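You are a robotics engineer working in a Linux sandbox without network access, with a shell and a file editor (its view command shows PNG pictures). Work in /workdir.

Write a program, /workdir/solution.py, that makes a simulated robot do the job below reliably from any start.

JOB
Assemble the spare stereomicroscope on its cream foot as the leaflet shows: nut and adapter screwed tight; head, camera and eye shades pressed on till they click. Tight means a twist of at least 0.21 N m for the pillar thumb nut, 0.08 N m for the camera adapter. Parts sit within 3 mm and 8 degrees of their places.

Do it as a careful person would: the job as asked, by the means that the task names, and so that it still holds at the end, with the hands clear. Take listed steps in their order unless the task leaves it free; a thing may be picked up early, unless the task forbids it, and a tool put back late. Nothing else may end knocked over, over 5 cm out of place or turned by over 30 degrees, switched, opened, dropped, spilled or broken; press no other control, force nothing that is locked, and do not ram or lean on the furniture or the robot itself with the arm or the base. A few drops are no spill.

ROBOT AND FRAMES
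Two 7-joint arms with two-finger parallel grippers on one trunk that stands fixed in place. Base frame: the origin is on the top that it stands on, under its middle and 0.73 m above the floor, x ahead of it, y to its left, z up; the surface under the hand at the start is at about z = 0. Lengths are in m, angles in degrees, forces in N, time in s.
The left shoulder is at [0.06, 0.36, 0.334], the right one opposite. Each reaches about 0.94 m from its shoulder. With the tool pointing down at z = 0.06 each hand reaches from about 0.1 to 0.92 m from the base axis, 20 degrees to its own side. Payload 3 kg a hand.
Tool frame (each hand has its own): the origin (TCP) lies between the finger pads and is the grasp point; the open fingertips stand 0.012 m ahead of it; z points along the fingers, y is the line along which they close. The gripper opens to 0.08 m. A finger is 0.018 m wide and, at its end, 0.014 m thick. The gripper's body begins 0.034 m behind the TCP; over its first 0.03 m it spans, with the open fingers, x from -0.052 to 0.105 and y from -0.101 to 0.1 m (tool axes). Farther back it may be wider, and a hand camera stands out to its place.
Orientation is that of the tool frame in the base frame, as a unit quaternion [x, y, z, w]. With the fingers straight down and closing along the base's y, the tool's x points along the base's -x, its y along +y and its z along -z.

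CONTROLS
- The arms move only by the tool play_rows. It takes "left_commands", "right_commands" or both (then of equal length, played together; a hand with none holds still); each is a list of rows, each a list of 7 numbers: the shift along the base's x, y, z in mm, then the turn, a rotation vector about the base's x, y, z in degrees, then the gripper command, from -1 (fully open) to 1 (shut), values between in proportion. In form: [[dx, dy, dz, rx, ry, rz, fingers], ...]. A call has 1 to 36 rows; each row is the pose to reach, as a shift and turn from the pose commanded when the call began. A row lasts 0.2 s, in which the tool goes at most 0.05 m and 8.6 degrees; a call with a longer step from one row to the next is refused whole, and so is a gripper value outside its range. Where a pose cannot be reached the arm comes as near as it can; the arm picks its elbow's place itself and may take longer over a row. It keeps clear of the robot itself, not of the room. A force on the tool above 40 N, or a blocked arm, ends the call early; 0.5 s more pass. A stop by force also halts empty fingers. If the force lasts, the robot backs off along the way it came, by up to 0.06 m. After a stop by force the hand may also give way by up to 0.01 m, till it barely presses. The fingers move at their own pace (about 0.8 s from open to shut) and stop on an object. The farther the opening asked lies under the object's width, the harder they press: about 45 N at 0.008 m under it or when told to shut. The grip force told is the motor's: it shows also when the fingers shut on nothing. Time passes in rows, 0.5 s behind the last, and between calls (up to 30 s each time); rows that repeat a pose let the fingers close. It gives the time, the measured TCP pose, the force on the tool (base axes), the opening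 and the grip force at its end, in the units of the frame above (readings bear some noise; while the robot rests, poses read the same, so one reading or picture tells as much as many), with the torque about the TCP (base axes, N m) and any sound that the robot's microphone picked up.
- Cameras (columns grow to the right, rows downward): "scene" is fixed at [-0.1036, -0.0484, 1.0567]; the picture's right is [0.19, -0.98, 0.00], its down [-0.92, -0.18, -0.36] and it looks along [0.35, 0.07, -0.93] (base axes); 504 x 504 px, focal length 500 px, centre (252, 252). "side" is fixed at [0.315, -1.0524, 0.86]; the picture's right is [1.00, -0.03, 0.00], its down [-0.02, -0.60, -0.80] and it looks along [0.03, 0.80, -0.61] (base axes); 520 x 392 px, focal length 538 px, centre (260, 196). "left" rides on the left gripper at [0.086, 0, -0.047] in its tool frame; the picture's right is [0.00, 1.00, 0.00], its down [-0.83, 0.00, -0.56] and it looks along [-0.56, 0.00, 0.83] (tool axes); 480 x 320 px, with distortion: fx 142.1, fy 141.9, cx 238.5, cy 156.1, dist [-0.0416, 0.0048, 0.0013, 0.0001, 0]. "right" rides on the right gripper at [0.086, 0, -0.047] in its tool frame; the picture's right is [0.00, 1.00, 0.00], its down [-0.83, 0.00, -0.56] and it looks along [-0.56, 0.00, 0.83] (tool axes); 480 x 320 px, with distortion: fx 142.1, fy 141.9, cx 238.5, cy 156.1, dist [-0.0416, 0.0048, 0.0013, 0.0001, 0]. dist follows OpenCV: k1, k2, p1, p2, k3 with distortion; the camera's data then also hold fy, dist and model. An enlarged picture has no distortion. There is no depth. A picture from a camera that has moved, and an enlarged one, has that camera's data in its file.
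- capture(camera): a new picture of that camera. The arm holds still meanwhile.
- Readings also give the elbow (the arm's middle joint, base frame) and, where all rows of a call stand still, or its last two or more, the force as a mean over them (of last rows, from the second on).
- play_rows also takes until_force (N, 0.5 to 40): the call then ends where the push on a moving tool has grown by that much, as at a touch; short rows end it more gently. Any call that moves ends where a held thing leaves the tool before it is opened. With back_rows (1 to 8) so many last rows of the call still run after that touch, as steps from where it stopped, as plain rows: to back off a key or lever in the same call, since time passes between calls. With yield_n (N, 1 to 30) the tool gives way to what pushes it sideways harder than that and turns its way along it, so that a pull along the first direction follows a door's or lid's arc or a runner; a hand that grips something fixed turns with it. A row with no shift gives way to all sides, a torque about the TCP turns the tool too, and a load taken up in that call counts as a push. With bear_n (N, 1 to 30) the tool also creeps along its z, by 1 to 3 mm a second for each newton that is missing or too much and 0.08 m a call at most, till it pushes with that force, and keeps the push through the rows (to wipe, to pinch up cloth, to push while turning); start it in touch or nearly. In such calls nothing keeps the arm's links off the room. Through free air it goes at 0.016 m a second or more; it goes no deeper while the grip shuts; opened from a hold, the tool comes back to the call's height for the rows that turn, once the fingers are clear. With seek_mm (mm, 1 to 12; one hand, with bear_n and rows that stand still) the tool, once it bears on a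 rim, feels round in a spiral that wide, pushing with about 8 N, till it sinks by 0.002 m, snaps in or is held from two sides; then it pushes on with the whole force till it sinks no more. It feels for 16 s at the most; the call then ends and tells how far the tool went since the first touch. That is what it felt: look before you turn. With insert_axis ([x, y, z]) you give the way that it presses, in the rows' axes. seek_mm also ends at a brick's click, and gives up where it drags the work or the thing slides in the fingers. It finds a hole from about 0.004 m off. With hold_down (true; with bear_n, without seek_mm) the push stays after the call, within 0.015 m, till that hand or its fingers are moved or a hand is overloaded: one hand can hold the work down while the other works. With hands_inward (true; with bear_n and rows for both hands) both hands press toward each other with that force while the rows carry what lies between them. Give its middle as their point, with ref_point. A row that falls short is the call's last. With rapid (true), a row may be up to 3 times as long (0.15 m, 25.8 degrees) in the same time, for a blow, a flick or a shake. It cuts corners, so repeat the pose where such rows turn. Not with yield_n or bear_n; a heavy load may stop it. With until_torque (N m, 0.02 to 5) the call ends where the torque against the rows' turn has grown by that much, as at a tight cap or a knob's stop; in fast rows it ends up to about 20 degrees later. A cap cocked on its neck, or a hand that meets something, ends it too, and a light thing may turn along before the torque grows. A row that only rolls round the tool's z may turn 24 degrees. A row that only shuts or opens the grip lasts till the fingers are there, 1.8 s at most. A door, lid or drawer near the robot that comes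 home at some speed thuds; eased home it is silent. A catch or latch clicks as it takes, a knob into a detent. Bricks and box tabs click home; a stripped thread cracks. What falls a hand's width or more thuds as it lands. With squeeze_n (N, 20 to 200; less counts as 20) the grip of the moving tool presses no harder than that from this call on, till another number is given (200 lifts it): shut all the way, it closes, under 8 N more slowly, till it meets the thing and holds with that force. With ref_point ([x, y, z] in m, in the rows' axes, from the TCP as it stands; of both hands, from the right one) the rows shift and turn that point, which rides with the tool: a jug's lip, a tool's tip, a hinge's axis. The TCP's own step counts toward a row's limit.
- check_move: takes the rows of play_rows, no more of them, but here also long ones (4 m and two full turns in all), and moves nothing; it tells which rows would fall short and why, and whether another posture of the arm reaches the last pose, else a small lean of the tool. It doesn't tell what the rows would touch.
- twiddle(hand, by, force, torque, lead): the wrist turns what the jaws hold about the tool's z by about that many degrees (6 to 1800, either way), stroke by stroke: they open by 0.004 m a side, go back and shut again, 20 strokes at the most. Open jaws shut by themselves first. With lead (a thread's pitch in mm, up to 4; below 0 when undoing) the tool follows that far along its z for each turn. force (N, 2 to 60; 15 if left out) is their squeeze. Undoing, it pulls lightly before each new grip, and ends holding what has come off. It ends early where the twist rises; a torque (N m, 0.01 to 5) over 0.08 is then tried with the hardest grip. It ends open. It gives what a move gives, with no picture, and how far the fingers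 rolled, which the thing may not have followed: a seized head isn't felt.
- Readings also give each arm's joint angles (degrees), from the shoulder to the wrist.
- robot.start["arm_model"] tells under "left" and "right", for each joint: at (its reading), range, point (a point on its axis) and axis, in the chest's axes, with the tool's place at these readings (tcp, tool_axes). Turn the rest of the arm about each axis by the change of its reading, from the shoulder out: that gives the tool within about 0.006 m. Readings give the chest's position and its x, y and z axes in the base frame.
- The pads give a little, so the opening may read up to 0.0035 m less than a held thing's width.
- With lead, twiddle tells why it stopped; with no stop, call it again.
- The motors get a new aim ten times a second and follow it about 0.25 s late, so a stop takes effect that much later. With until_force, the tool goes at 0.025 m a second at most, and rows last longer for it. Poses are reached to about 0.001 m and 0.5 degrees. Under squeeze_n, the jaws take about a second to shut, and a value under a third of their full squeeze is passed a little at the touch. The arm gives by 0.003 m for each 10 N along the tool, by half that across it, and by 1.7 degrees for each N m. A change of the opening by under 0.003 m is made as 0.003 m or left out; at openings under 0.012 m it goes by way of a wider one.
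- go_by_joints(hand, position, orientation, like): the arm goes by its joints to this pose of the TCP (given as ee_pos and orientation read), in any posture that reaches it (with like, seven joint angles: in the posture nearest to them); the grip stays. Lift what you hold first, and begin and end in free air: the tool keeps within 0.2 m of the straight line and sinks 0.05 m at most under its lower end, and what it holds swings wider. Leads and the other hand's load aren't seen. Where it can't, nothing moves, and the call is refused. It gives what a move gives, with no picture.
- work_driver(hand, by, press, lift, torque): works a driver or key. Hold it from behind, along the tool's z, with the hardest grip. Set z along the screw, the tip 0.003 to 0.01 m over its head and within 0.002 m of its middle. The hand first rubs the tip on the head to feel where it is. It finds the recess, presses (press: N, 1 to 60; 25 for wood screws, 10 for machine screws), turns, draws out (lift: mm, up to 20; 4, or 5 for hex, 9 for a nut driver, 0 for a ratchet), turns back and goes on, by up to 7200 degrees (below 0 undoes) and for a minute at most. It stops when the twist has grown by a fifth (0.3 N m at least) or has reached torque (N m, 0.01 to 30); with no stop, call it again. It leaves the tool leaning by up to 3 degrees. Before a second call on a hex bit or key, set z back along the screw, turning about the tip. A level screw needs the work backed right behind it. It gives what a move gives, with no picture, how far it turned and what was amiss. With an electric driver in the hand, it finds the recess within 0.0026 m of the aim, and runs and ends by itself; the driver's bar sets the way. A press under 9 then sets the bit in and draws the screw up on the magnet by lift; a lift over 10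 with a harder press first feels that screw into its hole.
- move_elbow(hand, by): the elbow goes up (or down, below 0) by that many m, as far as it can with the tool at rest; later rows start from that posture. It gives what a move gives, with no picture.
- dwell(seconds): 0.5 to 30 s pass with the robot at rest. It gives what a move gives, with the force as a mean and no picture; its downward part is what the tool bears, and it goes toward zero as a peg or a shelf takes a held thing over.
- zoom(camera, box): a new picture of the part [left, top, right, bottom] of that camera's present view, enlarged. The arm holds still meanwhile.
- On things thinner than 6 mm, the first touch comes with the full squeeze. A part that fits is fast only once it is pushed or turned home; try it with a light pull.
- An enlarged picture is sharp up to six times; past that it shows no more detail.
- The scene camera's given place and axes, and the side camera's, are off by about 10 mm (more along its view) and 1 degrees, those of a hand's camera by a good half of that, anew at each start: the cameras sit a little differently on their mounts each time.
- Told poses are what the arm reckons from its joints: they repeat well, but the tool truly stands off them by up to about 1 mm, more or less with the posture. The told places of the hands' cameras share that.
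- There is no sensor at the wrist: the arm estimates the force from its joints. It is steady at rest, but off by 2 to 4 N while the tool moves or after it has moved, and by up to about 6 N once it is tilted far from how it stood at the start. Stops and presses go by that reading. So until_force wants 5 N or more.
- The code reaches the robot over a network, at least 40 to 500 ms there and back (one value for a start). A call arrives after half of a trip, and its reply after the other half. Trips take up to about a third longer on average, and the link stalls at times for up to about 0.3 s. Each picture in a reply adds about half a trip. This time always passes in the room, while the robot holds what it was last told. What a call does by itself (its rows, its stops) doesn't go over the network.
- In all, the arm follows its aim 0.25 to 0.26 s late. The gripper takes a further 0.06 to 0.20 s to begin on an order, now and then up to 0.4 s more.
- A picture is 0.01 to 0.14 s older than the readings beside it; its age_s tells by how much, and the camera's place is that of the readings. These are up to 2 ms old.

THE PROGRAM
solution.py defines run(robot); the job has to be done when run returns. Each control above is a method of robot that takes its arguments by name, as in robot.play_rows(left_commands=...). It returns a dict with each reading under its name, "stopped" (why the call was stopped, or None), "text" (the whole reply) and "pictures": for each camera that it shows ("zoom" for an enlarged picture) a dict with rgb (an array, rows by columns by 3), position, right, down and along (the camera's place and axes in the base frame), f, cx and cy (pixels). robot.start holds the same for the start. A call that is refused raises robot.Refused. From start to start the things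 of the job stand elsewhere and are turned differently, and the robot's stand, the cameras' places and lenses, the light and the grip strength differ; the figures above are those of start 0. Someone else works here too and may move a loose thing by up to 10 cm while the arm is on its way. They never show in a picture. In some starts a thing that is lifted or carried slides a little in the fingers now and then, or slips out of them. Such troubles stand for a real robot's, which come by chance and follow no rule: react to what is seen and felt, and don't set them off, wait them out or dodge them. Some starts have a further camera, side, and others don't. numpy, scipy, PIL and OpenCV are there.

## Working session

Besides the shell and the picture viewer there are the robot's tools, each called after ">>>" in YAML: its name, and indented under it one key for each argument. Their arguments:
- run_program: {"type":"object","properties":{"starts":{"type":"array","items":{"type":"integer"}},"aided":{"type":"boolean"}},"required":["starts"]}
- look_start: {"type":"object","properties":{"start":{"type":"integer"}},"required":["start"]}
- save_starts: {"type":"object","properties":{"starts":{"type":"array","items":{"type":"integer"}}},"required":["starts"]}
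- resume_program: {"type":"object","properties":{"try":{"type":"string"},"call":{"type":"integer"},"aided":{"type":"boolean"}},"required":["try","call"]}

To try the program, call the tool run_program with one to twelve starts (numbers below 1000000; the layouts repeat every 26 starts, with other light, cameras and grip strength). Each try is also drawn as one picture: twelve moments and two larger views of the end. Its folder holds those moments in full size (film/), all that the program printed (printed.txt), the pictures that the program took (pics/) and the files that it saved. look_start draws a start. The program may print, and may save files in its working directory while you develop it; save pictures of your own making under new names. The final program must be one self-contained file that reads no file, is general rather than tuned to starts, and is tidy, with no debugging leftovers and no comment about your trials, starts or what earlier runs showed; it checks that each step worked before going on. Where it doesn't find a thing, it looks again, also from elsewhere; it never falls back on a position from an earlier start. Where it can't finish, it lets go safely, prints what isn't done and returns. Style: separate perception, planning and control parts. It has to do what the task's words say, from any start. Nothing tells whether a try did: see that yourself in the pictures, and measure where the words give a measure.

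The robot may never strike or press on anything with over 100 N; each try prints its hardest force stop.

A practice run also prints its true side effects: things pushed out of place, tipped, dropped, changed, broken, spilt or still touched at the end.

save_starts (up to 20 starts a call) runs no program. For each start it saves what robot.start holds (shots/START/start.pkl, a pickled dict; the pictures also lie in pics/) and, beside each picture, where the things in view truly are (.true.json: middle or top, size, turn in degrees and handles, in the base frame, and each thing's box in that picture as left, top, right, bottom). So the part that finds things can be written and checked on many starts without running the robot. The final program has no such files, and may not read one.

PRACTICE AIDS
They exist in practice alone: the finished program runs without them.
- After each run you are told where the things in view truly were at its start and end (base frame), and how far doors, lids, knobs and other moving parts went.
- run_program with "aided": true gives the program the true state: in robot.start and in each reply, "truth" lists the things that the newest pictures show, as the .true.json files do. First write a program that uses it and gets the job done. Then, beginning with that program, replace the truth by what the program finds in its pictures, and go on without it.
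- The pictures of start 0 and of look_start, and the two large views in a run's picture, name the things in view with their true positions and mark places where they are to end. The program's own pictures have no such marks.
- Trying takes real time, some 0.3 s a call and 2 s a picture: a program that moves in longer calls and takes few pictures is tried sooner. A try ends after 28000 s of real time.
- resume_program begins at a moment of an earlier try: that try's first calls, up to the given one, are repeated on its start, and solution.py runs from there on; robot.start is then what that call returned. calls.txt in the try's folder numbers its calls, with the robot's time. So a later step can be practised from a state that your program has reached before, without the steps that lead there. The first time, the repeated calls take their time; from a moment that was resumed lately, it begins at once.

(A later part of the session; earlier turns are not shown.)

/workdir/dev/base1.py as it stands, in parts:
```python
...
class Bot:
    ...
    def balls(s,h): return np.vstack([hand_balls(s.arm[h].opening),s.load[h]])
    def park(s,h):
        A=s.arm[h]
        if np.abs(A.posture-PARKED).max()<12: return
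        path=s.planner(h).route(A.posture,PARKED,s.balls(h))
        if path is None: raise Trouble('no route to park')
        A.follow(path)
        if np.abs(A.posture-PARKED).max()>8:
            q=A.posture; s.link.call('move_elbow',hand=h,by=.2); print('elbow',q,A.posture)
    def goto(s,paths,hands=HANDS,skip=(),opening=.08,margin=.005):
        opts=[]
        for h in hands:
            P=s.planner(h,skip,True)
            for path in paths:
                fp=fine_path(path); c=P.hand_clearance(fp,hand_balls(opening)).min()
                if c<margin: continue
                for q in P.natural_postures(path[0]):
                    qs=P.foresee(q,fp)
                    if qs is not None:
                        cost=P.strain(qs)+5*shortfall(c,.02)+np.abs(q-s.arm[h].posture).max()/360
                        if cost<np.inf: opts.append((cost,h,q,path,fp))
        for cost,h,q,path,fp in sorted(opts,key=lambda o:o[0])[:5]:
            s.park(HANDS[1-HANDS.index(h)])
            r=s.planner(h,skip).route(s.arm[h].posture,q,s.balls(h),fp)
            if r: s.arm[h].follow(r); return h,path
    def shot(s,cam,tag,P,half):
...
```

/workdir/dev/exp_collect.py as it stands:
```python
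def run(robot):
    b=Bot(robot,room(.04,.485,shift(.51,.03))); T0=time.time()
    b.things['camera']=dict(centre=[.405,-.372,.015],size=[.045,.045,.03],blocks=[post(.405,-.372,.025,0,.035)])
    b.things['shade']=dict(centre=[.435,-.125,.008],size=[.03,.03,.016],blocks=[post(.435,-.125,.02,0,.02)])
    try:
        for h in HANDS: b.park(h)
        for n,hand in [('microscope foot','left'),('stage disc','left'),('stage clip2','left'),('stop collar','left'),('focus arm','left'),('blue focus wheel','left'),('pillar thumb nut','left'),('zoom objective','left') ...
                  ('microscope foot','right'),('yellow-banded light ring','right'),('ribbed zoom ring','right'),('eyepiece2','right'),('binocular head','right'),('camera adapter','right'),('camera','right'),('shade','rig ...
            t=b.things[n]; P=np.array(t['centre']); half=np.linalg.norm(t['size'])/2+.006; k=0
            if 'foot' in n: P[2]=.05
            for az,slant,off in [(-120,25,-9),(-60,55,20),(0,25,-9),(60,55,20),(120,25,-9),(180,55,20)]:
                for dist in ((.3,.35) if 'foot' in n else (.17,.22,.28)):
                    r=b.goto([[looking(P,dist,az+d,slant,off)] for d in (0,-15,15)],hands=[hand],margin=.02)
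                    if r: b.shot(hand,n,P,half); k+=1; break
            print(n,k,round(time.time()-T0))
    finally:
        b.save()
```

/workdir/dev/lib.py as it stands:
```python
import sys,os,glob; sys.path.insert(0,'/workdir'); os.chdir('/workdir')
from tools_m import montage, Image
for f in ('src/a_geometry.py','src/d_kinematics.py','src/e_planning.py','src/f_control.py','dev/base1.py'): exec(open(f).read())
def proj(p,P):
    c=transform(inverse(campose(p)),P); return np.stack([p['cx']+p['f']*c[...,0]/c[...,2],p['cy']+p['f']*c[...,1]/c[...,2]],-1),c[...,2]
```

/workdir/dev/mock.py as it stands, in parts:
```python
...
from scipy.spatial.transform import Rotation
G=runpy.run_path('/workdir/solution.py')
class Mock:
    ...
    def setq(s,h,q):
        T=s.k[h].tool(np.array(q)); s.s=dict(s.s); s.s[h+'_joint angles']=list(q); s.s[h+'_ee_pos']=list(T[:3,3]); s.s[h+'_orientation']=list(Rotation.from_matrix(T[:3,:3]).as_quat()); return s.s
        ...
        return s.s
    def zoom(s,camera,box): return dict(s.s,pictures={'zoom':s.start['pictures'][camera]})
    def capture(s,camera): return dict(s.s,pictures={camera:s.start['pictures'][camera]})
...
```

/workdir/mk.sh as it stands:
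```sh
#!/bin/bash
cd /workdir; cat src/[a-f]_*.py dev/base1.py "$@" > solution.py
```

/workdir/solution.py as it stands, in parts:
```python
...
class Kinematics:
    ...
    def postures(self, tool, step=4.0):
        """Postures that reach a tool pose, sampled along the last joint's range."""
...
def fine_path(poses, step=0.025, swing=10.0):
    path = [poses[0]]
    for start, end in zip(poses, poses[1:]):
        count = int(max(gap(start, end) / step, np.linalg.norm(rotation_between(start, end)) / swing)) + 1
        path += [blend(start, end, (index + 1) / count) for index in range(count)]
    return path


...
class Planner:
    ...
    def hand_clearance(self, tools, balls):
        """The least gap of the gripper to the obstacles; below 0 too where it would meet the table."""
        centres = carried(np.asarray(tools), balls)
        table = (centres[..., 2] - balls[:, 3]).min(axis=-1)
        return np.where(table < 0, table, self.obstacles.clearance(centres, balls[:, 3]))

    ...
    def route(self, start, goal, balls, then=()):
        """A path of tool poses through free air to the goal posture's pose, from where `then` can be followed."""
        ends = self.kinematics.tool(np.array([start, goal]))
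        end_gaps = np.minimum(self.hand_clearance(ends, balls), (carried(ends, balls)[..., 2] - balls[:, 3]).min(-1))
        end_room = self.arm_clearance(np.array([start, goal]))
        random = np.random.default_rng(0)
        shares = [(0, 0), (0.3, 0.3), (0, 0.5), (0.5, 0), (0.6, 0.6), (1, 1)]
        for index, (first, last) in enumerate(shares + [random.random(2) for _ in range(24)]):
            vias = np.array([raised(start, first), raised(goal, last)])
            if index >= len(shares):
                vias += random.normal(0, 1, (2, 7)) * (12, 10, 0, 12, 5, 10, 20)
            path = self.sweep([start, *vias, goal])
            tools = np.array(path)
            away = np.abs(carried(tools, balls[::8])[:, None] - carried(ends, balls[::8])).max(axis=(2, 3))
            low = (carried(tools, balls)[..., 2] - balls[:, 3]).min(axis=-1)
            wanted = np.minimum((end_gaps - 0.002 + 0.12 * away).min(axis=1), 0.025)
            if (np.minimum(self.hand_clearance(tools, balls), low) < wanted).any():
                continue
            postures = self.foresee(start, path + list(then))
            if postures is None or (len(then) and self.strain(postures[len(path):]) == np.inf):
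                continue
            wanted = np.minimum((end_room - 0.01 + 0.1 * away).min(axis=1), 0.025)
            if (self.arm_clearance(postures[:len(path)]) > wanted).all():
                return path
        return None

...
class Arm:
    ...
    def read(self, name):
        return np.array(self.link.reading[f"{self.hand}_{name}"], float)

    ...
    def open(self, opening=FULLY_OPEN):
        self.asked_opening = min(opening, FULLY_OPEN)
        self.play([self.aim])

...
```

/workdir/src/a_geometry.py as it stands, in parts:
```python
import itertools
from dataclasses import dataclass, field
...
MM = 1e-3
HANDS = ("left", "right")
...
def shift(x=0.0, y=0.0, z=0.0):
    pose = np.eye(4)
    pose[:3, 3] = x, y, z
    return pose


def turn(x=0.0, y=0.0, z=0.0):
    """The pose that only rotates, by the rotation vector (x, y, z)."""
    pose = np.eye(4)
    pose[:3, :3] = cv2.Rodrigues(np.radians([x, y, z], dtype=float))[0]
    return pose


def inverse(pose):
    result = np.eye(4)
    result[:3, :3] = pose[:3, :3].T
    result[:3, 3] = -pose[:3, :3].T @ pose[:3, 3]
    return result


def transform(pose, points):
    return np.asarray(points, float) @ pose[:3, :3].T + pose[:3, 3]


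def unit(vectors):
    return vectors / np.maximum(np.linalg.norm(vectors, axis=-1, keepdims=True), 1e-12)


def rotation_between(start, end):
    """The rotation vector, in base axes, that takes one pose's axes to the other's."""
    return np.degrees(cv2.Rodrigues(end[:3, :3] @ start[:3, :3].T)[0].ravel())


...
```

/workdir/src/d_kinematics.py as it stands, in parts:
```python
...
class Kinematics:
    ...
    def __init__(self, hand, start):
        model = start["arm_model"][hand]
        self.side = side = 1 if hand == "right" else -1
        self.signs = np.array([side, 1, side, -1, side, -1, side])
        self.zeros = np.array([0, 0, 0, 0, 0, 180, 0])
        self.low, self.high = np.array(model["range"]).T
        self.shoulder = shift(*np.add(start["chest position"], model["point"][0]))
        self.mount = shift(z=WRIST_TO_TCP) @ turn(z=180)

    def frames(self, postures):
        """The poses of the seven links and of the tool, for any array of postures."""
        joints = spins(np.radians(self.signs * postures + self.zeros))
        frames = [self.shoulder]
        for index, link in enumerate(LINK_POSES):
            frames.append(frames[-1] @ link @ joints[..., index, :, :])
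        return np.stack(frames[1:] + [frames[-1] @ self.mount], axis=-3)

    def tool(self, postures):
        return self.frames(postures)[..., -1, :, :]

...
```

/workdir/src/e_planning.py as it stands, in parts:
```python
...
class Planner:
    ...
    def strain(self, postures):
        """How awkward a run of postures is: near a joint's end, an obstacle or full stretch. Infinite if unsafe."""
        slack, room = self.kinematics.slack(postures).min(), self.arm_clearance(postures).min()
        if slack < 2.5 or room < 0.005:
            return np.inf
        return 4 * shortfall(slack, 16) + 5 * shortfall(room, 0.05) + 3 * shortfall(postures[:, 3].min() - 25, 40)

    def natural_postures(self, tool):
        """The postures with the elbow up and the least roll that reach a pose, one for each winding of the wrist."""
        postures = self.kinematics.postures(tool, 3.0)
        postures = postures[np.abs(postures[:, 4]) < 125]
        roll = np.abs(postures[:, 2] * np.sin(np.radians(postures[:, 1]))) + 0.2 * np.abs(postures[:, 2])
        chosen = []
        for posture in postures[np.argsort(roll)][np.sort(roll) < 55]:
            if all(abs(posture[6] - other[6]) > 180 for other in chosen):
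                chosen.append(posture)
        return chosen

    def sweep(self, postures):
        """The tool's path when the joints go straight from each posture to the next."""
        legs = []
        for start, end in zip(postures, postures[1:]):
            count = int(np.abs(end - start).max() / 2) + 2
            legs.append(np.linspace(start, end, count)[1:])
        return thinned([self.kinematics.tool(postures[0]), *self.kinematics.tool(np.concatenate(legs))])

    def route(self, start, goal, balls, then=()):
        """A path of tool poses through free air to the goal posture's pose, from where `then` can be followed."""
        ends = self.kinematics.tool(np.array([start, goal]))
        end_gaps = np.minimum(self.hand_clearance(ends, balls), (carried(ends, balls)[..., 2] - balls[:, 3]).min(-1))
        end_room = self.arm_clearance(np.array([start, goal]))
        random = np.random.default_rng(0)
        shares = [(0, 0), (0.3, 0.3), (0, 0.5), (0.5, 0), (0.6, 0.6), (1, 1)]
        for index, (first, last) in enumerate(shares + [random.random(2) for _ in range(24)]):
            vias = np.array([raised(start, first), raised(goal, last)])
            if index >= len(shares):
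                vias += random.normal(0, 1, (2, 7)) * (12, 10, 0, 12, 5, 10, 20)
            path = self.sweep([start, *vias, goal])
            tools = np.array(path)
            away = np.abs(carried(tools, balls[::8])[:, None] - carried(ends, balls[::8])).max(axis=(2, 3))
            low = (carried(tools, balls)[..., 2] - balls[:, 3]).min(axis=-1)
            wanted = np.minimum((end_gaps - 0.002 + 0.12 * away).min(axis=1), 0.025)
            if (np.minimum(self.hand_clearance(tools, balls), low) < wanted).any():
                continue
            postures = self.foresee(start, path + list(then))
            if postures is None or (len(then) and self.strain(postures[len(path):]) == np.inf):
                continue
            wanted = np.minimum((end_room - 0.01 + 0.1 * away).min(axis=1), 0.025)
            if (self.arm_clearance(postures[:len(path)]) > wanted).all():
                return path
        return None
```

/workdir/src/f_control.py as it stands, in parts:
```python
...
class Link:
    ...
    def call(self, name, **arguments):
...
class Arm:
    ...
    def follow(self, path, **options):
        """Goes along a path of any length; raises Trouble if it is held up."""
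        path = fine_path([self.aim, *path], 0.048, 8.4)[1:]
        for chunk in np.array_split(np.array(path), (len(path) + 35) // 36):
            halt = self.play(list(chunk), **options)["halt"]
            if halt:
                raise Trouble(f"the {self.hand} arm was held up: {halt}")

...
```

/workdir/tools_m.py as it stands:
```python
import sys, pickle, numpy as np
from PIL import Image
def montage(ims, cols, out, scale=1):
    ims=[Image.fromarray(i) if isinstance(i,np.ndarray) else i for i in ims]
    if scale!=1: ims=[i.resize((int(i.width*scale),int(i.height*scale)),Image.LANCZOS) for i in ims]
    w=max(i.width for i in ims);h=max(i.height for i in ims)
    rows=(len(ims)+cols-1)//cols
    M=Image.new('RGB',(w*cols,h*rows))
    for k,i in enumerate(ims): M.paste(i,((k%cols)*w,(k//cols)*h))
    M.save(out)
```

```bash
cd /workdir; python3 - <<'E'
s=open('solution.py').read()
s=s.replace('''            if (np.minimum(self.hand_clearance(tools, balls), low) < wanted).any():
                continue''','''            if (np.minimum(self.hand_clearance(tools, balls), low) < wanted).any():
                why+='h'
                continue''').replace('''== np.inf):
                continue
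            wanted''','''== np.inf):
                why+='f' if postures is None else 's'
                continue
            why+='a'
            wanted''').replace("        random = np.random.default_rng(0)\n","        random = np.random.default_rng(0); why=''\n").replace('''                return path
        return None''','''                print('ok',why,goal.round(),postures[len(path)-1].round())
                return path
        print('FAIL',why,start.round(),goal.round(),end_gaps,end_room)
        return None''')
open('solution.py','w').write(s)
E
python3 dev/mock.py 0 2>&1 | head -24 | cut -c1-200
```

```text
ok a [  0. -45.   0. 120.   0. 105.   0.] [  6. -45.  -3. 120.  -2. 105.   3.]
ok a [  0. -45.   0. 120.   0. 105.   0.] [  4. -45.  -2. 120.  -2. 105.   2.]
ok a [ 37. -21.   0. 150.   0.  51. -68.] [ 40. -21.  -3. 150.  -1.  51. -67.]
ok a [ 47. -25.  -3. 153.  -1.  52.  31.] [ 29. -25.  16. 153.   9.  52.  23.]
ok a [ 50.  -3.  14. 148.  -1.  35. 109.] [ 23.  -3.  41. 148.   2.  35. 107.]
ok a [  46.  -11.   -3.  140.   -1.   51. -182.] [  34.  -11.    8.  140.    2.   51. -184.]
ok a [  36.   15.   -1.  123.    1.   43. -161.] [  30.   16.    4.  123.   -1.   43. -159.]
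microscope foot 5 0
ok hffhffhhhfha [ -29.   17.   53.  161.  122.  -15. -161.] [  -6.   15.   21.  154.  159.  -13. -205.]
FAIL hhhhhhhhhhhhhhhhhhhhhhhhhhhhhh [  -6.   15.   21.  154.  159.  -13. -205.] [  68.   20.  -53.  157. -124.  -18. -173.] [0.04 0.04] [0.06 0.06]
FAIL hhhhhhhhhhhhhhhhhhhhhhhhhhhhhh [  -6.   15.   21.  154.  159.  -13. -205.] [  69.   22.  -53.  154. -124.  -20. -155.] [0.04 0.04] [0.06 0.06]
FAIL hhhhhhhhhhhhhfhhhhhhhhhhhhhfhh [  -6.   15.   21.  154.  159.  -13. -205.] [ -55.   15.   65.  168.  -71.   16. -206.] [0.04 0.04] [0.06 0.06]
FAIL fhhhhhhhhhhhhfhhhhhhhhhhhhhhhh [  -6.   15.   21.  154.  159.  -13. -205.] [-22.  22.  74. 159. 122. -26. -29.] [0.04 0.06] [0.06 0.06]
FAIL hhhhhhhhhhhhhhhhfhhhhhhhhhhhhh [  -6.   15.   21.  154.  159.  -13. -205.] [  97.   26.  -72.  154. -123.  -29. -146.] [0.04 0.05] [0.06 0.06]
FAIL hhhhhhhhhhhhhhhhfhfhhhhhhhhhhh [  -6.   15.   21.  154.  159.  -13. -205.] [ 103.  -24.  -71.  167.  -50.   31. -206.] [0.04 0.02] [0.06 0.06]
FAIL ffffffhffhfhhffffhffhhffhfhfhf [  -6.   15.   21.  154.  159.  -13. -205.] [  18.  -33.    3.  170.    2.   43. -206.] [0.04 0.06] [0.06 0.06]
FAIL ffffffhhfhfhhffffhffhhffhfhfhf [  -6.   15.   21.  154.  159.  -13. -205.] [  39.  -36.  -21.  171.  -17.   45. -206.] [0.04 0.06] [0.06 0.06]
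FAIL hhhfhhhhfhfhhfhfhhhfhhhhhfhhhh [  -6.   15.   21.  154.  159.  -13. -205.] [  19.    7.   -1.  167.    2.    7. -179.] [0.04 0.03] [0.06 0.06]
FAIL hfffffhhfhfhhfhfhhffhhhhhfhfhh [  -6.   15.   21.  154.  159.  -13. -205.] [  16.    7.   -0.  167.    2.    7. -167.] [0.04 0.03] [0.06 0.06]
FAIL hfffffhhfhfhhfhfhhffhhhfhfhfhf [  -6.   15.   21.  154.  159.  -13. -205.] [  12.    6.    1.  168.    3.    7. -155.] [0.04 0.02] [0.06 0.06]
FAIL hhhhhhhhhhhhhhhhhhhhhhhhhfhhhh [  -6.   15.   21.  154.  159.  -13. -205.] [-26.  32.  52. 142. 125. -30.  73.] [0.04 0.03] [0.06 0.06]
FAIL hhhhhhhhhhhhhhhhhhhfhhhfhfhhhh [  -6.   15.   21.  154.  159.  -13. -205.] [-30.  32.  54. 143. 123. -30.  88.] [0.04 0.02] [0.06 0.06]
FAIL hhhfhhhhfhfhhfffhhffhhhhhfhhhh [  -6.   15.   21.  154.  159.  -13. -205.] [  22.    4.   -5.  161.    1.   16. -179.] [0.04 0.04] [0.06 0.06]
FAIL hfffffhhfhfhhfhfhhffhhffhfhfhf [  -6.   15.   21.  154.  159.  -13. -205.] [  10.    4.    3.  161.    0.   16. -167.] [0.04 0.05] [0.06 0.06]
```

```bash
cd /workdir; python3 - <<'E'
s=open('src/e_planning.py').read()
a=s.index('    def natural_postures'); b=s.index('    def sweep')
s=s[:a]+'''    def natural_postures(self, tool):
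        """The postures with the elbow at its highest that reach a pose, one for each winding of the wrist."""
        postures = self.kinematics.postures(tool, 2.0)
        postures = postures[(np.abs(postures[:, 4]) < 100) & (np.abs(postures[:, 2]) < 70)]
        heights = self.kinematics.frames(postures)[:, 3, 2, 3] - 5e-5 * np.abs(postures[:, 2])
        chosen = []
        for posture in postures[np.argsort(-heights)]:
            if all(abs(posture[6] - other[6]) > 200 for other in chosen):
                chosen.append(posture)
        return [posture for posture in chosen if abs(posture[4]) < 85 and abs(posture[2]) < 50]

'''+s[b:]
s=s.replace('''    def route(self, start, goal, balls, then=()):
        """A path of tool poses through free air to the goal posture's pose, from where `then` can be followed."""''','''    def route(self, start, goal, balls):
        """A path of tool poses through free air from one posture to the pose of another, or None."""''')
s=s.replace('''path + list(then))
            if postures is None or (len(then) and self.strain(postures[len(path):]) == np.inf):''','''path)
            if postures is None or np.abs(postures[:, 4]).max() > 100:''').replace("postures[:len(path)]","postures")
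open('src/e_planning.py','w').write(s)
s=open('dev/base1.py').read()
s=s.replace("s.balls(h),fp)\n            if r: s.arm[h].follow(r); return h,path","s.balls(h))\n            if r:\n                A=s.arm[h]; A.follow(r)\n                if np.abs(A.posture-q).max()>10:\n                    q0=A.posture; s.link.call('move_elbow',hand=h,by=.2); print('elbow',q0.round(),A.posture.round(),q.round(),(A.pose-A.aim)[:3,3]*1000)\n                return h,path")
open('dev/base1.py','w').write(s)
s=open('dev/mock.py').read()
s=s.replace("    def zoom(","    def move_elbow(s,hand,by):\n        q=np.array(s.s[hand+'_joint angles']); n=G['Planner'].natural_postures(type('o',(),{'kinematics':s.k[hand]}),s.k[hand].tool(q))\n        return s.setq(hand,min(n,key=lambda p:abs(p[6]-q[6]))) if n else s.s\n    def zoom(")
open('dev/mock.py','w').write(s)
E
./mk.sh dev/exp_collect.py; time python3 dev/mock.py 0 | grep -v elbow | tr '\n' ';'
```

```text
microscope foot 5 0;stage disc 2 0;stage clip2 6 0;stop collar 5 1;focus arm 5 1;blue focus wheel 2 1;pillar thumb nut 1 1;zoom objective 4 1;microscope foot 5 1;yellow-banded light ring 2 1;ribbed zoom ring 4 1;eyepiece2 6 2;binocular head 5 2;camera adapter 2 2;camera 6 2;shade 5 2;joint moves 0;
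real	0m2.424s
user	0m3.911s
sys	0m0.064s
```

```bash
cd /workdir; sed -i "s/hands=\[hand\],margin=.02)/hands=[hand] if 'foot' in n else HANDS,margin=.02)/; s/if r: b.shot(hand,n/if r: b.shot(r[0],n/" dev/exp_collect.py; ./mk.sh dev/exp_collect.py; python3 dev/mock.py 0 | grep -v elbow | tr '\n' ';'
```

```text
microscope foot 5 0;stage disc 5 0;stage clip2 6 1;stop collar 6 1;focus arm 5 1;blue focus wheel 5 1;pillar thumb nut 5 1;zoom objective 4 2;microscope foot 5 2;yellow-banded light ring 4 2;ribbed zoom ring 5 2;eyepiece2 6 2;binocular head 5 2;camera adapter 3 2;camera 6 3;shade 5 3;joint moves 0;
```

>>> run_program:
  starts: [0]
  aided: true

```text
start 0: the program ran to its end; ended at 731 s after 323 calls; force stops 0; side effects: none; picture: runs/010_start0/film.png
truly, at the start (base frame, m): microscope foot middle [0.371, 0.078, 0.076], turned -73.0 degrees; stage disc middle [0.323, 0.276, 0.005], turned 160.0 degrees; stage clip middle [0.454, 0.213, 0.009], turned 159.0 degrees; stage clip middle [0.402, 0.358, 0.009], turned -118.0 degrees; stop collar middle [0.403, 0.27, 0.012], turned -174.0 degrees; focus arm middle [0.448, 0.479, 0.024], turned -96.0 degrees; blue focus wheel middle [0.335, 0.396, 0.01], turned 88.0 degrees; blue focus wheel middle [0.258, 0.377, 0.01], turned 79.0 degrees; yellow-banded light ring middle [0.198, -0.097, 0.018], turned 168.0 degrees; zoom objective middle [0.211, -0.288, 0.044], turned 174.0 degrees; ribbed zoom ring middle [0.323, -0.235, 0.01], turned -22.0 degrees; eyepiece middle [0.196, 0.0, 0.025], turned 167.0 degrees; eyepiece middle [0.431, -0.185, 0.025], turned -43.0 degrees; pillar thumb nut middle [0.227, 0.194, 0.01], turned 163.0 degrees; binocular head middle [0.295, -0.129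, 0.035], turned -80.0 degrees; camera adapter middle [0.12, -0.105, 0.015], turned 119.0 degrees
truly, at the end (base frame, m): microscope foot middle [0.371, 0.078, 0.076], turned -73.0 degrees; stage disc middle [0.323, 0.276, 0.005], turned 160.0 degrees; stage clip middle [0.454, 0.213, 0.009], turned 159.0 degrees; stage clip middle [0.402, 0.358, 0.009], turned -118.0 degrees; stop collar middle [0.403, 0.27, 0.012], turned -174.0 degrees; focus arm middle [0.448, 0.479, 0.024], turned -96.0 degrees; blue focus wheel middle [0.335, 0.396, 0.01], turned 88.0 degrees; blue focus wheel middle [0.258, 0.377, 0.01], turned 79.0 degrees; yellow-banded light ring middle [0.198, -0.097, 0.018], turned 168.0 degrees; zoom objective middle [0.211, -0.288, 0.044], turned 174.0 degrees; ribbed zoom ring middle [0.323, -0.235, 0.01], turned -22.0 degrees; eyepiece middle [0.196, 0.0, 0.025], turned 167.0 degrees; eyepiece middle [0.431, -0.185, 0.025], turned -43.0 degrees; pillar thumb nut middle [0.227, 0.194, 0.01], turned 163.0 degrees; binocular head middle [0.295, -0.129, 0.035], turned -80.0 degrees; camera adapter middle [0.12, -0.105, 0.015], turned 119.0 degrees
   -3.  132.    1.   34. -161.] [-0.49 -0.31  0.13]
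elbow [  37.   27.   19.  118.  -13.   37. -116.] [  37.   27.   19.  118.  -13.   37. -116.] [  56.   25.    0.  119.    1.   37. -125.] [-0.41 -0.3   0.21]
binocular head 5 134
elbow [ 52.  -8.  28. 145.   5.  42. -59.] [ 52.  -8.  27. 145.   5.  42. -60.] [ 84.  -7.  -5. 145.  -1.  42. -55.] [ 0.34 -0.36  0.13]
elbow [  62.    1.   19.  136.   -0.   44. -158.] [  62.    1.   19.  136.   -0.   44. -159.] [ 102.    1.  -20.  136.    0.   44. -159.] [0.03 0.   0.13]
elbow [ 53.  19.  20. 143. -16.  20. -78.] [ 53.  19.  20. 143. -16.  20. -78.] [ 75.  18.   1. 144.   2.  19. -91.] [-0.26 -0.77  0.28]
camera adapter 3 141
elbow [ 11.2 -45.8  -5.6 120.4  -4.1 104.8   6.1] [ 11.2 -45.6  -5.7 120.2  -4.1 105.    6. ]
elbow [-20.  -8.  18. 167.   6.  21.  96.] [-20.  -8.  18. 167.   6.  21.  96.] [ -3.  -8.  -1. 167.  -0.  21. 101.] [-0.34  0.27  0.23]
elbow [ 53.  58.  17.  70. -18.  54.  14.] [ 53.  58.  17.  70. -18.  53.  14.] [65. 57. -0. 70.  0. 52.  5.] [0.02 0.08 0.38]
elbow [ 13.4 -45.6  -6.7 119.9  -5.  105.5   7.3] [ 13.4 -45.5  -6.7 119.8  -5.  105.5   7.3]
elbow [ 13.4 -45.4  -6.7 119.8  -5.  105.5   7.3] [ 13.4 -45.4  -6.7 119.8  -5.  105.5   7.3]
elbow [-10.7 -45.4   5.4 120.    4.  105.3  -5.9] [-10.7 -45.4   5.4 120.    4.  105.3  -5.9]
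elbow [  57.   66.   18.   46.  -17.   70. -170.] [  57.   66.   18.   46.  -17.   70. -170.] [  65.   64.    0.   48.   -0.   68. -175.] [-0.12 -0.86  0.23]
elbow [ 16.  -45.9  -7.9 120.   -5.9 105.4   9. ] [ 16.1 -45.9  -7.9 120.   -6.  105.5   8.9]
elbow [   8.   11.  -10.  155.    9.   15. -175.] [   8.   11.  -10.  155.    9.   15. -175.] [  -4.   11.    1.  155.    0.   15. -169.] [-0.46  0.07  0.08]
camera 6 160
elbow [ 16.1 -45.9  -7.9 120.   -6.  105.5   8.9] [ 16.1 -45.9  -7.9 120.   -6.  105.5   8.9]
elbow [-16.6 -46.    8.3 119.9   6.1 105.6  -9.1] [-16.6 -45.8   8.4 119.7   6.  105.8  -9. ]
elbow [-16.6 -45.8   8.4 119.7   6.  105.8  -9. ] [-16.6 -45.8   8.4 119.7   6.  105.8  -9. ]
elbow [ 30.5 -48.2 -14.9 119.8 -11.4 106.9  17.2] [ 19.1 -46.1  -9.5 119.8  -7.  105.7  10.6]
elbow [  4.   5.  17. 160.  -3.  15. -51.] [  4.   4.  17. 160.  -3.  15. -51.] [ 21.   4.   1. 160.   3.  15. -55.] [-0.72  0.52  0.61]
elbow [ 19.1 -46.1  -9.6 119.8  -7.  105.7  10.6] [ 19.1 -46.1  -9.6 119.8  -7.  105.7  10.6]
elbow [  9.   8.  24. 148.  -8.  25. -65.] [  9.   8.  24. 148.  -8.  25. -65.] [ 33.   8.   1. 148.  -0.  25. -71.] [-0.24  0.53  0.23]
shade 5 172
```

```bash
cd /workdir; cat > src/b_solids.py <<'E'
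# ======================================================================================
# The kit: solids that describe the parts, for the cameras and for the planner
# ======================================================================================

QUADRANTS = np.array([(1, 1), (-1, 1), (-1, -1), (1, -1)])


class Solid:
    """A closed profile of (radius, height) corners, swept round z or round a rectangle of half sides `core`.

    Sizes are given in mm; `at` is the solid's pose within its part, and `paint` names its colour.
    """
    CELL = 0.2 * MM

    def __init__(self, paint, *profile, core=(0, 0), at=np.eye(4)):
        self.paint, self.at = paint, at
        self.profile, self.core = np.array(profile) * MM, np.array(core) * MM
        self.radius, self.top = self.profile.max(axis=0)
        self.bottom = self.profile[:, 1].min()
        corners = (self.profile - (0, self.bottom)) / self.CELL + 2
        corners[self.profile[:, 0] == 0, 0] = -2
        section = np.zeros((int(corners[:, 1].max()) + 3, int(corners[:, 0].max()) + 3), np.uint8)
        cv2.fillPoly(section, [np.round(corners).astype(np.int32)], 1)
        self.section = cv2.erode(section, np.ones((3, 3), np.uint8)) > 0

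    def rim(self, radius, spacing):
        """Anchors on the core and outward directions of points spaced round the solid."""
        count = int(np.clip(np.pi / 2 * radius / spacing + 0.5, 0 if self.core.any() else 3, 24))
        anchors, angles = [], []
        for index, quadrant in enumerate(QUADRANTS):
            start, end = quadrant * self.core, QUADRANTS[(index + 1) % 4] * self.core
            steps = int(np.clip(np.abs(end - start).max() / spacing + 0.5, 0, 24))
            anchors += [start] * count + [start + (end - start) * (k + 0.5) / steps for k in range(steps)]
            angles += [index + (k + 0.5) / count for k in range(count)] + [index + 1] * steps
        angles = np.array(angles) * np.pi / 2
        return np.reshape(anchors, (-1, 2)), np.stack([np.cos(angles), np.sin(angles)], axis=1)

    def ring(self, radius, height, spacing):
        anchors, outward = self.rim(radius, spacing)
        zeros = np.zeros((len(anchors), 1))
        return (np.hstack([anchors + radius * outward, zeros + height]),
                np.hstack([-outward[:, 1:], outward[:, :1], zeros]))

    def segments(self):
        return zip(self.profile, np.roll(self.profile, -1, axis=0))

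    def edges(self, eye, spacing):
        """Points on the creases and on the contours seen from `eye`, with their tangents (part frame)."""
        found = [self.ring(radius, height, spacing) for radius, height in self.profile if radius > 0]
        eye = transform(inverse(self.at), eye)
        for (r0, z0), (r1, z1) in self.segments():
            count = int(min(abs(z1 - z0) / spacing, 20))
            if count < 1 or min(r0, r1) == 0:
                continue
            share = (np.arange(count)[:, None] + 0.5) / count
            for quadrant in QUADRANTS:
                toward = eye[:2] - quadrant * self.core
                cosine = (r0 + (eye[2] - z0) * (r1 - r0) / (z1 - z0)) / np.linalg.norm(toward)
                for side in (-1, 1) if abs(cosine) < 1 else ():
                    angle = np.arctan2(toward[1], toward[0]) + side * np.arccos(cosine)
                    outward = np.array([np.cos(angle), np.sin(angle)])
                    if (outward * quadrant > 0).all():
                        a, b = (np.append(quadrant * self.core + r * outward, z) for r, z in ((r0, z0), (r1, z1)))
                        found.append((a + share * (b - a), np.tile(unit(b - a), (count, 1))))
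        points, tangents = (np.concatenate(group) for group in zip(*found))
        return transform(self.at, points), tangents @ self.at[:3, :3].T

    def skin(self, spacing):
        """Points spread over the solid's faces (part frame)."""
        points = []
        for start, end in self.segments():
            count = int(np.linalg.norm(end - start) / spacing + 0.6) if max(start[0], end[0]) > 0 else 0
            points += [self.ring(*start + (end - start) * (k + 0.5) / count, spacing)[0] for k in range(count)]
        return transform(self.at, np.concatenate(points or [np.zeros((0, 3))]))

    def hides(self, points, eye):
        """Which points the solid hides from the eye (part frame)."""
        local = inverse(self.at)
        points, eye = transform(local, points), transform(local, eye)
        rays = eye - points
        rays = np.where(np.abs(rays) < 1e-9, 1e-9, rays)
        wide = self.core + self.radius
        bounds = (np.array([[*-wide, self.bottom], [*wide, self.top]])[:, None] - points) / rays
        enter, leave = np.maximum(bounds.min(axis=0).max(axis=1), 0), np.minimum(bounds.max(axis=0).min(axis=1), 1)
        crossing = np.flatnonzero(leave > enter)
        shares = enter[crossing, None] + (leave - enter)[crossing, None] * np.linspace(0.02, 0.98, 25)
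        probes = points[crossing, None] + shares[..., None] * rays[crossing, None]
        outside = np.maximum(np.abs(probes[..., :2]) - self.core, 0)
        rows = ((probes[..., 2] - self.bottom) / self.CELL + 2.5).astype(int)
        columns = (np.hypot(outside[..., 0], outside[..., 1]) / self.CELL + 2.5).astype(int)
        hidden = np.zeros(len(points), bool)
        hidden[crossing] = self.section[rows.clip(0, len(self.section) - 1),
                                        columns.clip(0, self.section.shape[1] - 1)].any(axis=1)
        return hidden

    def moved(self, pose):
        twin = copy.copy(self)
        twin.at = pose @ self.at
        return twin


def rod(paint, radius, bottom, top, bevel=0.0, **placing):
    """A full solid with straight sides and, if wanted, a bevel round its top."""
    shoulder = [(radius, top - bevel)] if bevel else []
    return Solid(paint, (0, bottom), (radius, bottom), *shoulder, (radius - bevel, top), (0, top), **placing)


def tube(paint, inner, outer, bottom, top, **placing):
    return Solid(paint, (inner, bottom), (outer, bottom), (outer, top), (inner, top), **placing)


def mm(x=0.0, y=0.0, z=0.0):
    return shift(x * MM, y * MM, z * MM)


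def placed(solids, pose):
    return [solid.moved(pose) for solid in solids]

E
sed -i 's/^import itertools/import copy\nimport itertools/' src/a_geometry.py
cat > src/c_vision.py <<'E'
# ======================================================================================
# Perception: fitting solids to the edges in a picture
# ======================================================================================

def camera_pose(picture):
    pose = shift(*picture["position"])
    pose[:3, :3] = Rotation.from_matrix(np.array([picture["right"], picture["down"], picture["along"]]).T).as_matrix()
    return pose


def lookup(image, pixels):
    """Interpolates an image at an array of (column, row) places; 0 outside it."""
    grid = np.asarray(pixels, np.float32).reshape(len(pixels), -1, 2) - 0.5
    return cv2.remap(image, grid, None, cv2.INTER_LINEAR).reshape(np.shape(pixels)[:-1] + image.shape[2:])


class View:
    """An undistorted picture with the camera's pose. `cover` lists solids, in the base frame, that hide things."""
    DIRECTIONS = 8

    def __init__(self, picture, pose, cover=()):
        self.pose, self.cover = pose, list(cover)
        self.focal, self.centre = picture["f"], np.array([picture["cx"], picture["cy"]])
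        self.rgb = cv2.GaussianBlur(picture["rgb"].astype(np.float32), (0, 0), 0.8)
        self.size = np.array(self.rgb.shape[1::-1])
        self.slopes = [cv2.Sobel(self.rgb, -1, *order, scale=1 / 8) for order in ((1, 0), (0, 1))]
        grain = np.median(np.sqrt((self.slopes[0] ** 2 + self.slopes[1] ** 2).sum(axis=2)))
        self.faint = 1.5 * grain + 1.0
        self.edge_maps = {}

    @property
    def eye(self):
        return self.pose[:3, 3]

    def project(self, points):
        local = transform(inverse(self.pose), points)
        return self.centre + self.focal * local[..., :2] / np.maximum(local[..., 2:], 1e-3)

    def shows(self, pixels, margin=3):
        return ((pixels > margin) & (pixels < self.size - margin)).all(axis=-1)

    def on_level(self, pixels, height=0.0):
        """Where the rays through these pixels meet a level plane."""
        flat = (np.asarray(pixels, float) - self.centre) / self.focal
        rays = np.concatenate([flat, np.ones_like(flat[..., :1])], axis=-1) @ self.pose[:3, :3].T
        return self.eye + rays * (height - self.eye[2]) / np.minimum(rays[..., 2:], -1e-3)

    def pixel_size(self, point):
        return transform(inverse(self.pose), point)[2] / self.focal

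    def clarity(self, slope):
        """From 0 for no edge to 1 for a plain one."""
        return slope ** 2 / (slope ** 2 + self.faint ** 2)

    def edge_map(self, spread):
        """For each direction, how plain an edge that runs across it is within `spread` pixels of each pixel."""
        if spread not in self.edge_maps:
            across, down = self.slopes
            xx, xy, yy = ((a * b).sum(axis=2) for a, b in ((across, across), (across, down), (down, down)))
            xx, xy, yy = (cv2.GaussianBlur(term, (0, 0), 0.8) for term in (xx, xy, yy))
            slope = np.sqrt(np.hypot(xx - yy, 2 * xy))
            plain = self.clarity(slope / 2) * (slope >= 0.6 * cv2.dilate(slope, np.ones((5, 5), np.uint8)))
            doubled = np.arctan2(2 * xy, xx - yy)
            disc = cv2.getStructuringElement(cv2.MORPH_ELLIPSE, (2 * spread + 1,) * 2)
            maps = [plain * np.maximum(np.cos(doubled - 2 * np.pi * k / self.DIRECTIONS), 0) ** 3
                    for k in range(self.DIRECTIONS)]
            self.edge_maps[spread] = np.array([cv2.GaussianBlur(cv2.dilate(m, disc), (0, 0), spread / 2 + 0.5)
                                               for m in maps])
        return self.edge_maps[spread]

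    def unhidden(self, solids, pose, points):
        """Which of a part's points (part frame) are in the picture and not hidden."""
        seen = self.shows(self.project(transform(pose, points)))
        eye = transform(inverse(pose), self.eye)
        for solid in list(solids) + placed(self.cover, inverse(pose)):
            seen[seen] = ~solid.hides(points[seen], eye)
        return seen

    def outline(self, solids, pose, spacing=7):
        """The visible edge points of a part (part frame), with their pixels and the edges' normals there."""
        eye = transform(inverse(pose), self.eye)
        step = spacing * self.pixel_size(transform(pose @ solids[0].at, (0, 0, solids[0].top)))
        points, tangents = (np.concatenate(group) for group in zip(*(s.edges(eye, abs(step)) for s in solids)))
        seen = self.unhidden(solids, pose, points)
        points, tangents = points[seen], tangents[seen]
        pixels = self.project(transform(pose, points))
        along = unit(self.project(transform(pose, points + 0.1 * MM * tangents)) - pixels)
        return points, pixels, along[:, ::-1] * (1, -1)

    def nearest_edges(self, pixels, normals, reach):
        """How far along each normal the likeliest edge lies, and how plain it is."""
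        offsets = np.arange(-reach - 1, reach + 1.1, 0.5)
        tangents = normals[:, ::-1] * (1, -1)
        probes = (pixels[:, None, None] + offsets[:, None, None] * normals[:, None, None]
                  + np.array([-2, 0, 2])[:, None] * tangents[:, None, None])
        across, down = (lookup(slope, probes).mean(axis=2) for slope in self.slopes)
        slope, sideways = (np.linalg.norm(across * v[:, None, :1] + down * v[:, None, 1:], axis=2)
                           for v in (normals, tangents))
        before, middle, after = slope[:, :-2], slope[:, 1:-1], slope[:, 2:]
        plain = self.clarity(np.maximum(middle - 1.5 * sideways[:, 1:-1], 0)) * ((middle > before) & (middle >= after))
        pick = np.arange(len(pixels)), (plain * middle ** 0.3 * np.exp(-(offsets[1:-1] / reach) ** 2)).argmax(axis=1)
        bend = np.minimum(before[pick] - 2 * middle[pick] + after[pick], -1e-6)
        return offsets[1:-1][pick[1]] + np.clip(0.25 * (before[pick] - after[pick]) / bend, -0.5, 0.5), plain[pick]


@dataclass
class Fit:
    pose: np.ndarray
    support: float = 0.0                # the share of the visible edges that the pictures bear out
    information: np.ndarray = None      # inverse covariance of a shift (m) and turn (radians) in the part frame


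def nudged(pose, twist):
    return pose @ shift(*twist[:3]) @ turn(*np.degrees(twist[3:]))


def twist_between(start, end):
    change = inverse(start) @ end
    return np.append(change[:3, 3], np.radians(rotation_between(np.eye(4), change)))


def search(view, solids, poses, reach, axes=((1, 0, 0), (0, 1, 0))):
    """The pose that best lines up with the edges, among these poses shifted by up to `reach` along two axes."""
    best = Fit(poses[0], -1.0)
    for pose in poses:
        points, pixels, normals = view.outline(solids, pose, spacing=10)
        if len(points) < 8:
            continue
        every = len(points) // 160 + 1
        points, pixels, normals = transform(pose, points[::every]), pixels[::every], normals[::every]
        pixel = view.pixel_size(points.mean(axis=0))
        spread = int(np.clip(reach / pixel / 30, 1, 4))
        count = int(min(reach / pixel / spread / 1.5, 30)) + 1
        steps = np.linspace(-reach, reach, 2 * count + 1)
        shifts = np.stack(np.meshgrid(steps, steps), axis=-1).reshape(-1, 2)
        flow = np.array([view.project(points + MM * np.array(axis)) - pixels for axis in axes]) / MM
        places = (pixels + (shifts @ flow.reshape(2, -1)).reshape(len(shifts), -1, 2)).astype(int)
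        places = np.clip(places, 0, view.size - 1)
        bins = np.round(np.arctan2(normals[:, 1], normals[:, 0]) / np.pi * View.DIRECTIONS).astype(int)
        scores = view.edge_map(spread)[bins % View.DIRECTIONS, places[..., 1], places[..., 0]].mean(axis=1)
        if scores.max() > best.support:
            best = Fit(shift(*shifts[scores.argmax()] @ np.array(axes)) @ pose, float(scores.max()))
    return best


def refine(views, solids, pose, doubt, prior=None, reaches=(5, 4, 3, 2, 1.5, 1.5)):
    """Pulls a part's edges onto those in the views.

    `doubt` tells how far the pose may differ from `prior`: along the part's axes in mm, about them in degrees.
    """
    prior = pose if prior is None else prior
    stiffness = np.diag(1 / np.append(np.multiply(doubt[:3], MM), np.radians(doubt[3:])) ** 2)
    fit = Fit(pose, 0.0, stiffness)
    for reach in reaches:
        rows, misses, plain = [], [], []
        for view in views:
            points, pixels, normals = view.outline(solids, fit.pose)
            if len(points) < 8:
                continue
            offsets, clarity = view.nearest_edges(pixels, normals, reach)
            flow = np.array([view.project(transform(fit.pose, points + 0.1 * MM * axis)) - pixels for axis in np.eye(3)])
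            lever = np.einsum("anp,np->na", flow, normals) / (0.1 * MM)
            rows.append(np.hstack([lever, np.cross(points, lever)]))
            misses.append(offsets)
            plain.append(clarity)
        if not rows:
            return Fit(fit.pose, 0.0, stiffness)
        rows, misses, plain = np.concatenate(rows), np.concatenate(misses), np.concatenate(plain)
        step, pull = np.zeros(6), stiffness @ twist_between(fit.pose, prior)
        for _ in range(4):
            weights = 0.5 * plain / (1 + ((misses - rows @ step) / (0.35 * reach)) ** 2) ** 2
            information = (rows.T * weights) @ rows
            step = np.linalg.solve(information + stiffness, (rows.T * weights) @ misses + pull)
        support = float(np.mean(plain * (np.abs(misses - rows @ step) < 1.0)))
        fit = Fit(nudged(fit.pose, step), support, information)
    return fit

E
cat > dev/shapes0.py <<'E'
SH={}
SH['foot']=[rod('cream',10,0,14,1.5,core=(62,77)), rod('cream',8,14,18,1,core=(58,52),at=mm(y=-23)), rod('cream',4,14,66,1,core=(14,11),at=mm(y=62)),
  rod('metal',1,66,138,core=(10,7),at=mm(y=62)), rod('metal',5,138,152,at=mm(y=62)), rod('metal',2.5,18,30,at=mm(46,-24)), rod('metal',2.5,18,30,at=mm(-46,-24)), tube('cream',28.5,28.6,17.9,18,at=mm(y=-24))]
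SH['disc']=[rod('white',27.5,0,10,.6)]
SH['wheel']=[rod('blue',18.3,0,19.5,1.5), rod('metal',9,19.5,20)]
SH['nut']=[rod('black',15.2,0,19,1.2)]
SH['camera']=[rod('black',17,0,8), rod('red',21,8,34,2.5), rod('black',12,34,34.2)]
SH['shade']=[Solid('green',(12,0),(14.5,0),(14.5,10),(16.5,14),(16.5,16),(14,16),(12,10))]
SH['zring']=[tube('black',21,27.2,0,20)]
SH['light']=[tube('black',19,24,0,16), Solid('black',(19,16),(29,16),(29,36),(20.5,36),(19,34.5)), tube('yellow',28,29.2,21,26)]
SH['eyepiece']=[rod('metal',9.5,0,20), rod('black',13.8,20,42), rod('black',11.7,42,50,1), rod('white',14,21.5,23.5), rod('glass',9,50,50.1)]
SH['objective']=[rod('black',18,0,45), rod('cream',25.5,45,53), rod('metal',20,53,88,1.5), rod('glass',14,88,88.1)]
SH['collar']=[Solid('black',(.2,0),(6,0),(6,24),(1.8,24),(.2,22.5),core=(12.3,9.3))]
SH['clip']=[rod('metal',8.5,0,18,1), rod('metal',.1,5,6,core=(14,3.5),at=mm(x=22))]
SH['adapter']=[rod('metal',14.5,0,31,1), rod('black',11,31,41,1)]
SH['arm']=[tube('cream',24.5,28.5,24,38,at=mm(y=-37)), rod('cream',2,20,40,core=(10,19),at=mm(y=11)), tube('cream',.3,8,0,48,core=(11.5,8.5),at=mm(y=48)),
  rod('metal',3,-38,38,at=mm(y=48,z=26)@turn(y=90))]
SH['head']=[rod('cream',24,0,16), rod('cream',8,16,42,1,core=(37,20)), rod('metal',10,42,56,1,at=mm(y=10)), rod('glass',6,56,56.1,at=mm(y=10)),
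  tube('black',10.3,13.5,0,28,at=mm(31,-12,40)@turn(x=25)), tube('black',10.3,13.5,0,28,at=mm(-31,-12,40)@turn(x=25))]
E
cat > dev/vis.py <<'E'
exec(open('/workdir/dev/lib.py').read())
for f in ('src/b_solids.py','src/c_vision.py','dev/shapes0.py'): exec(open(f).read())
TAG={'microscope foot':'foot','stage disc':'disc','stage clip2':'clip','stop collar':'collar','focus arm':'arm','blue focus wheel':'wheel','pillar thumb nut':'nut','zoom objective':'objective','yellow-banded light ring':'light','ribbed zoom ring':'zring','eyepiece2':'eyepiece','binocular head':'head','camera adapter':'adapter','camera':'camera','shade':'shade'}
P0={'foot':(371,78,-73),'disc':(323,276,0),'clip':(402,358,-118),'collar':(403,270,-174),'arm':(448,479,-96),'wheel':(335,396,0),'nut':(227,194,0),'objective':(211,-288,0),'light':(198,-97,0),'zring':(323,-235,0),'eyepiece':(431,-185,0),'head':(295,-129,-80),'adapter':(120,-105,119),'camera':(405,-372,0),'shade':(435,-125,0)}
POSE={k:mm(x,y)@turn(z=a) for k,(x,y,a) in P0.items()}
POSE['clip']=POSE['clip']@mm(x=-13.5)
POSE['adapter']=POSE['adapter']@mm(z=14.5)@turn(y=90)@mm(z=-20.5)
def draw(view,solids,pose,scale=1,spacing=4,col=(255,255,0),gain=1.5):
    im=cv2.resize(np.clip(255*(view.rgb/255*gain)**.75,0,255).astype('u1'),None,fx=scale,fy=scale,interpolation=cv2.INTER_CUBIC)
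    if solids:
        p,px,n=view.outline(solids,pose,spacing)
        for u,v in (px*scale).astype(int): im[v:v+1+(scale>1.2),u:u+1+(scale>1.2)]=col
    return im
def load_shots():
    S=[s for r in('runs/007_start0','runs/010_start0') for s in pickle.load(open(r+'/shots.pkl','rb')) if s['cam']!='side']
    for s in S: s['k']=TAG[s['tag']]
    return S
E
cat > dev/t.py <<'E'
exec(open('/workdir/dev/vis.py').read())
S=load_shots(); obs={h:[] for h in HANDS}
for s in S:
    if s['k'] in('disc','wheel','zring','nut','eyepiece'):
        v=View(s,camera_pose(s)); t=time.time()
        f=search(v,SH[s['k']],[POSE[s['k']]],.012); f2=refine([v],SH[s['k']],f.pose,(10,10,.1,.01,.01,.01))
        c=transform(f2.pose,(0,0,SH[s['k']][0].top)); obs[s['cam']].append((v,v.project(c),transform(POSE[s['k']],(0,0,SH[s['k']][0].top))))
        #print(s['k'],s['cam'],round(f.support,2),round(f2.support,2),(f2.pose-POSE[s['k']])[:3,3]*1000,round(time.time()-t,2))
COR={}
for h in HANDS:
    def res(x):
        out=[]
        for v,px,P in obs[h]:
            c=transform(inverse(nudged(v.pose,x)),P); out+=list((v.centre+v.focal*c[:2]/c[2]-px)*c[2]/v.focal*1000)
        return out
    r=least_squares(res,np.zeros(6),loss='soft_l1',x_scale=.01); print(h,len(obs[h]),r.x[:3]*1000,np.degrees(r.x[3:]),np.abs(r.fun).mean(),np.abs(r.fun).max()); COR[h]=nudged(np.eye(4),r.x)
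pickle.dump(COR,open('dev/cor0.pkl','wb'))
ims=[draw(View(s,camera_pose(s)@COR[s['cam']]),SH['foot'],POSE['foot'],1.5) for s in S if s['k']=='foot'][1:5]
montage(ims,2,'m.png')
E
python3 dev/t.py
```

```text
left 24 [ -2.68   0.29 -12.17] [-0.58  1.42 -0.68] 1.2492130024175145 3.9640025000474033
right 17 [ 1.88  8.55 -4.29] [ 1.14 -0.12 -0.22] 0.46994742487724095 1.7034135802011283
```

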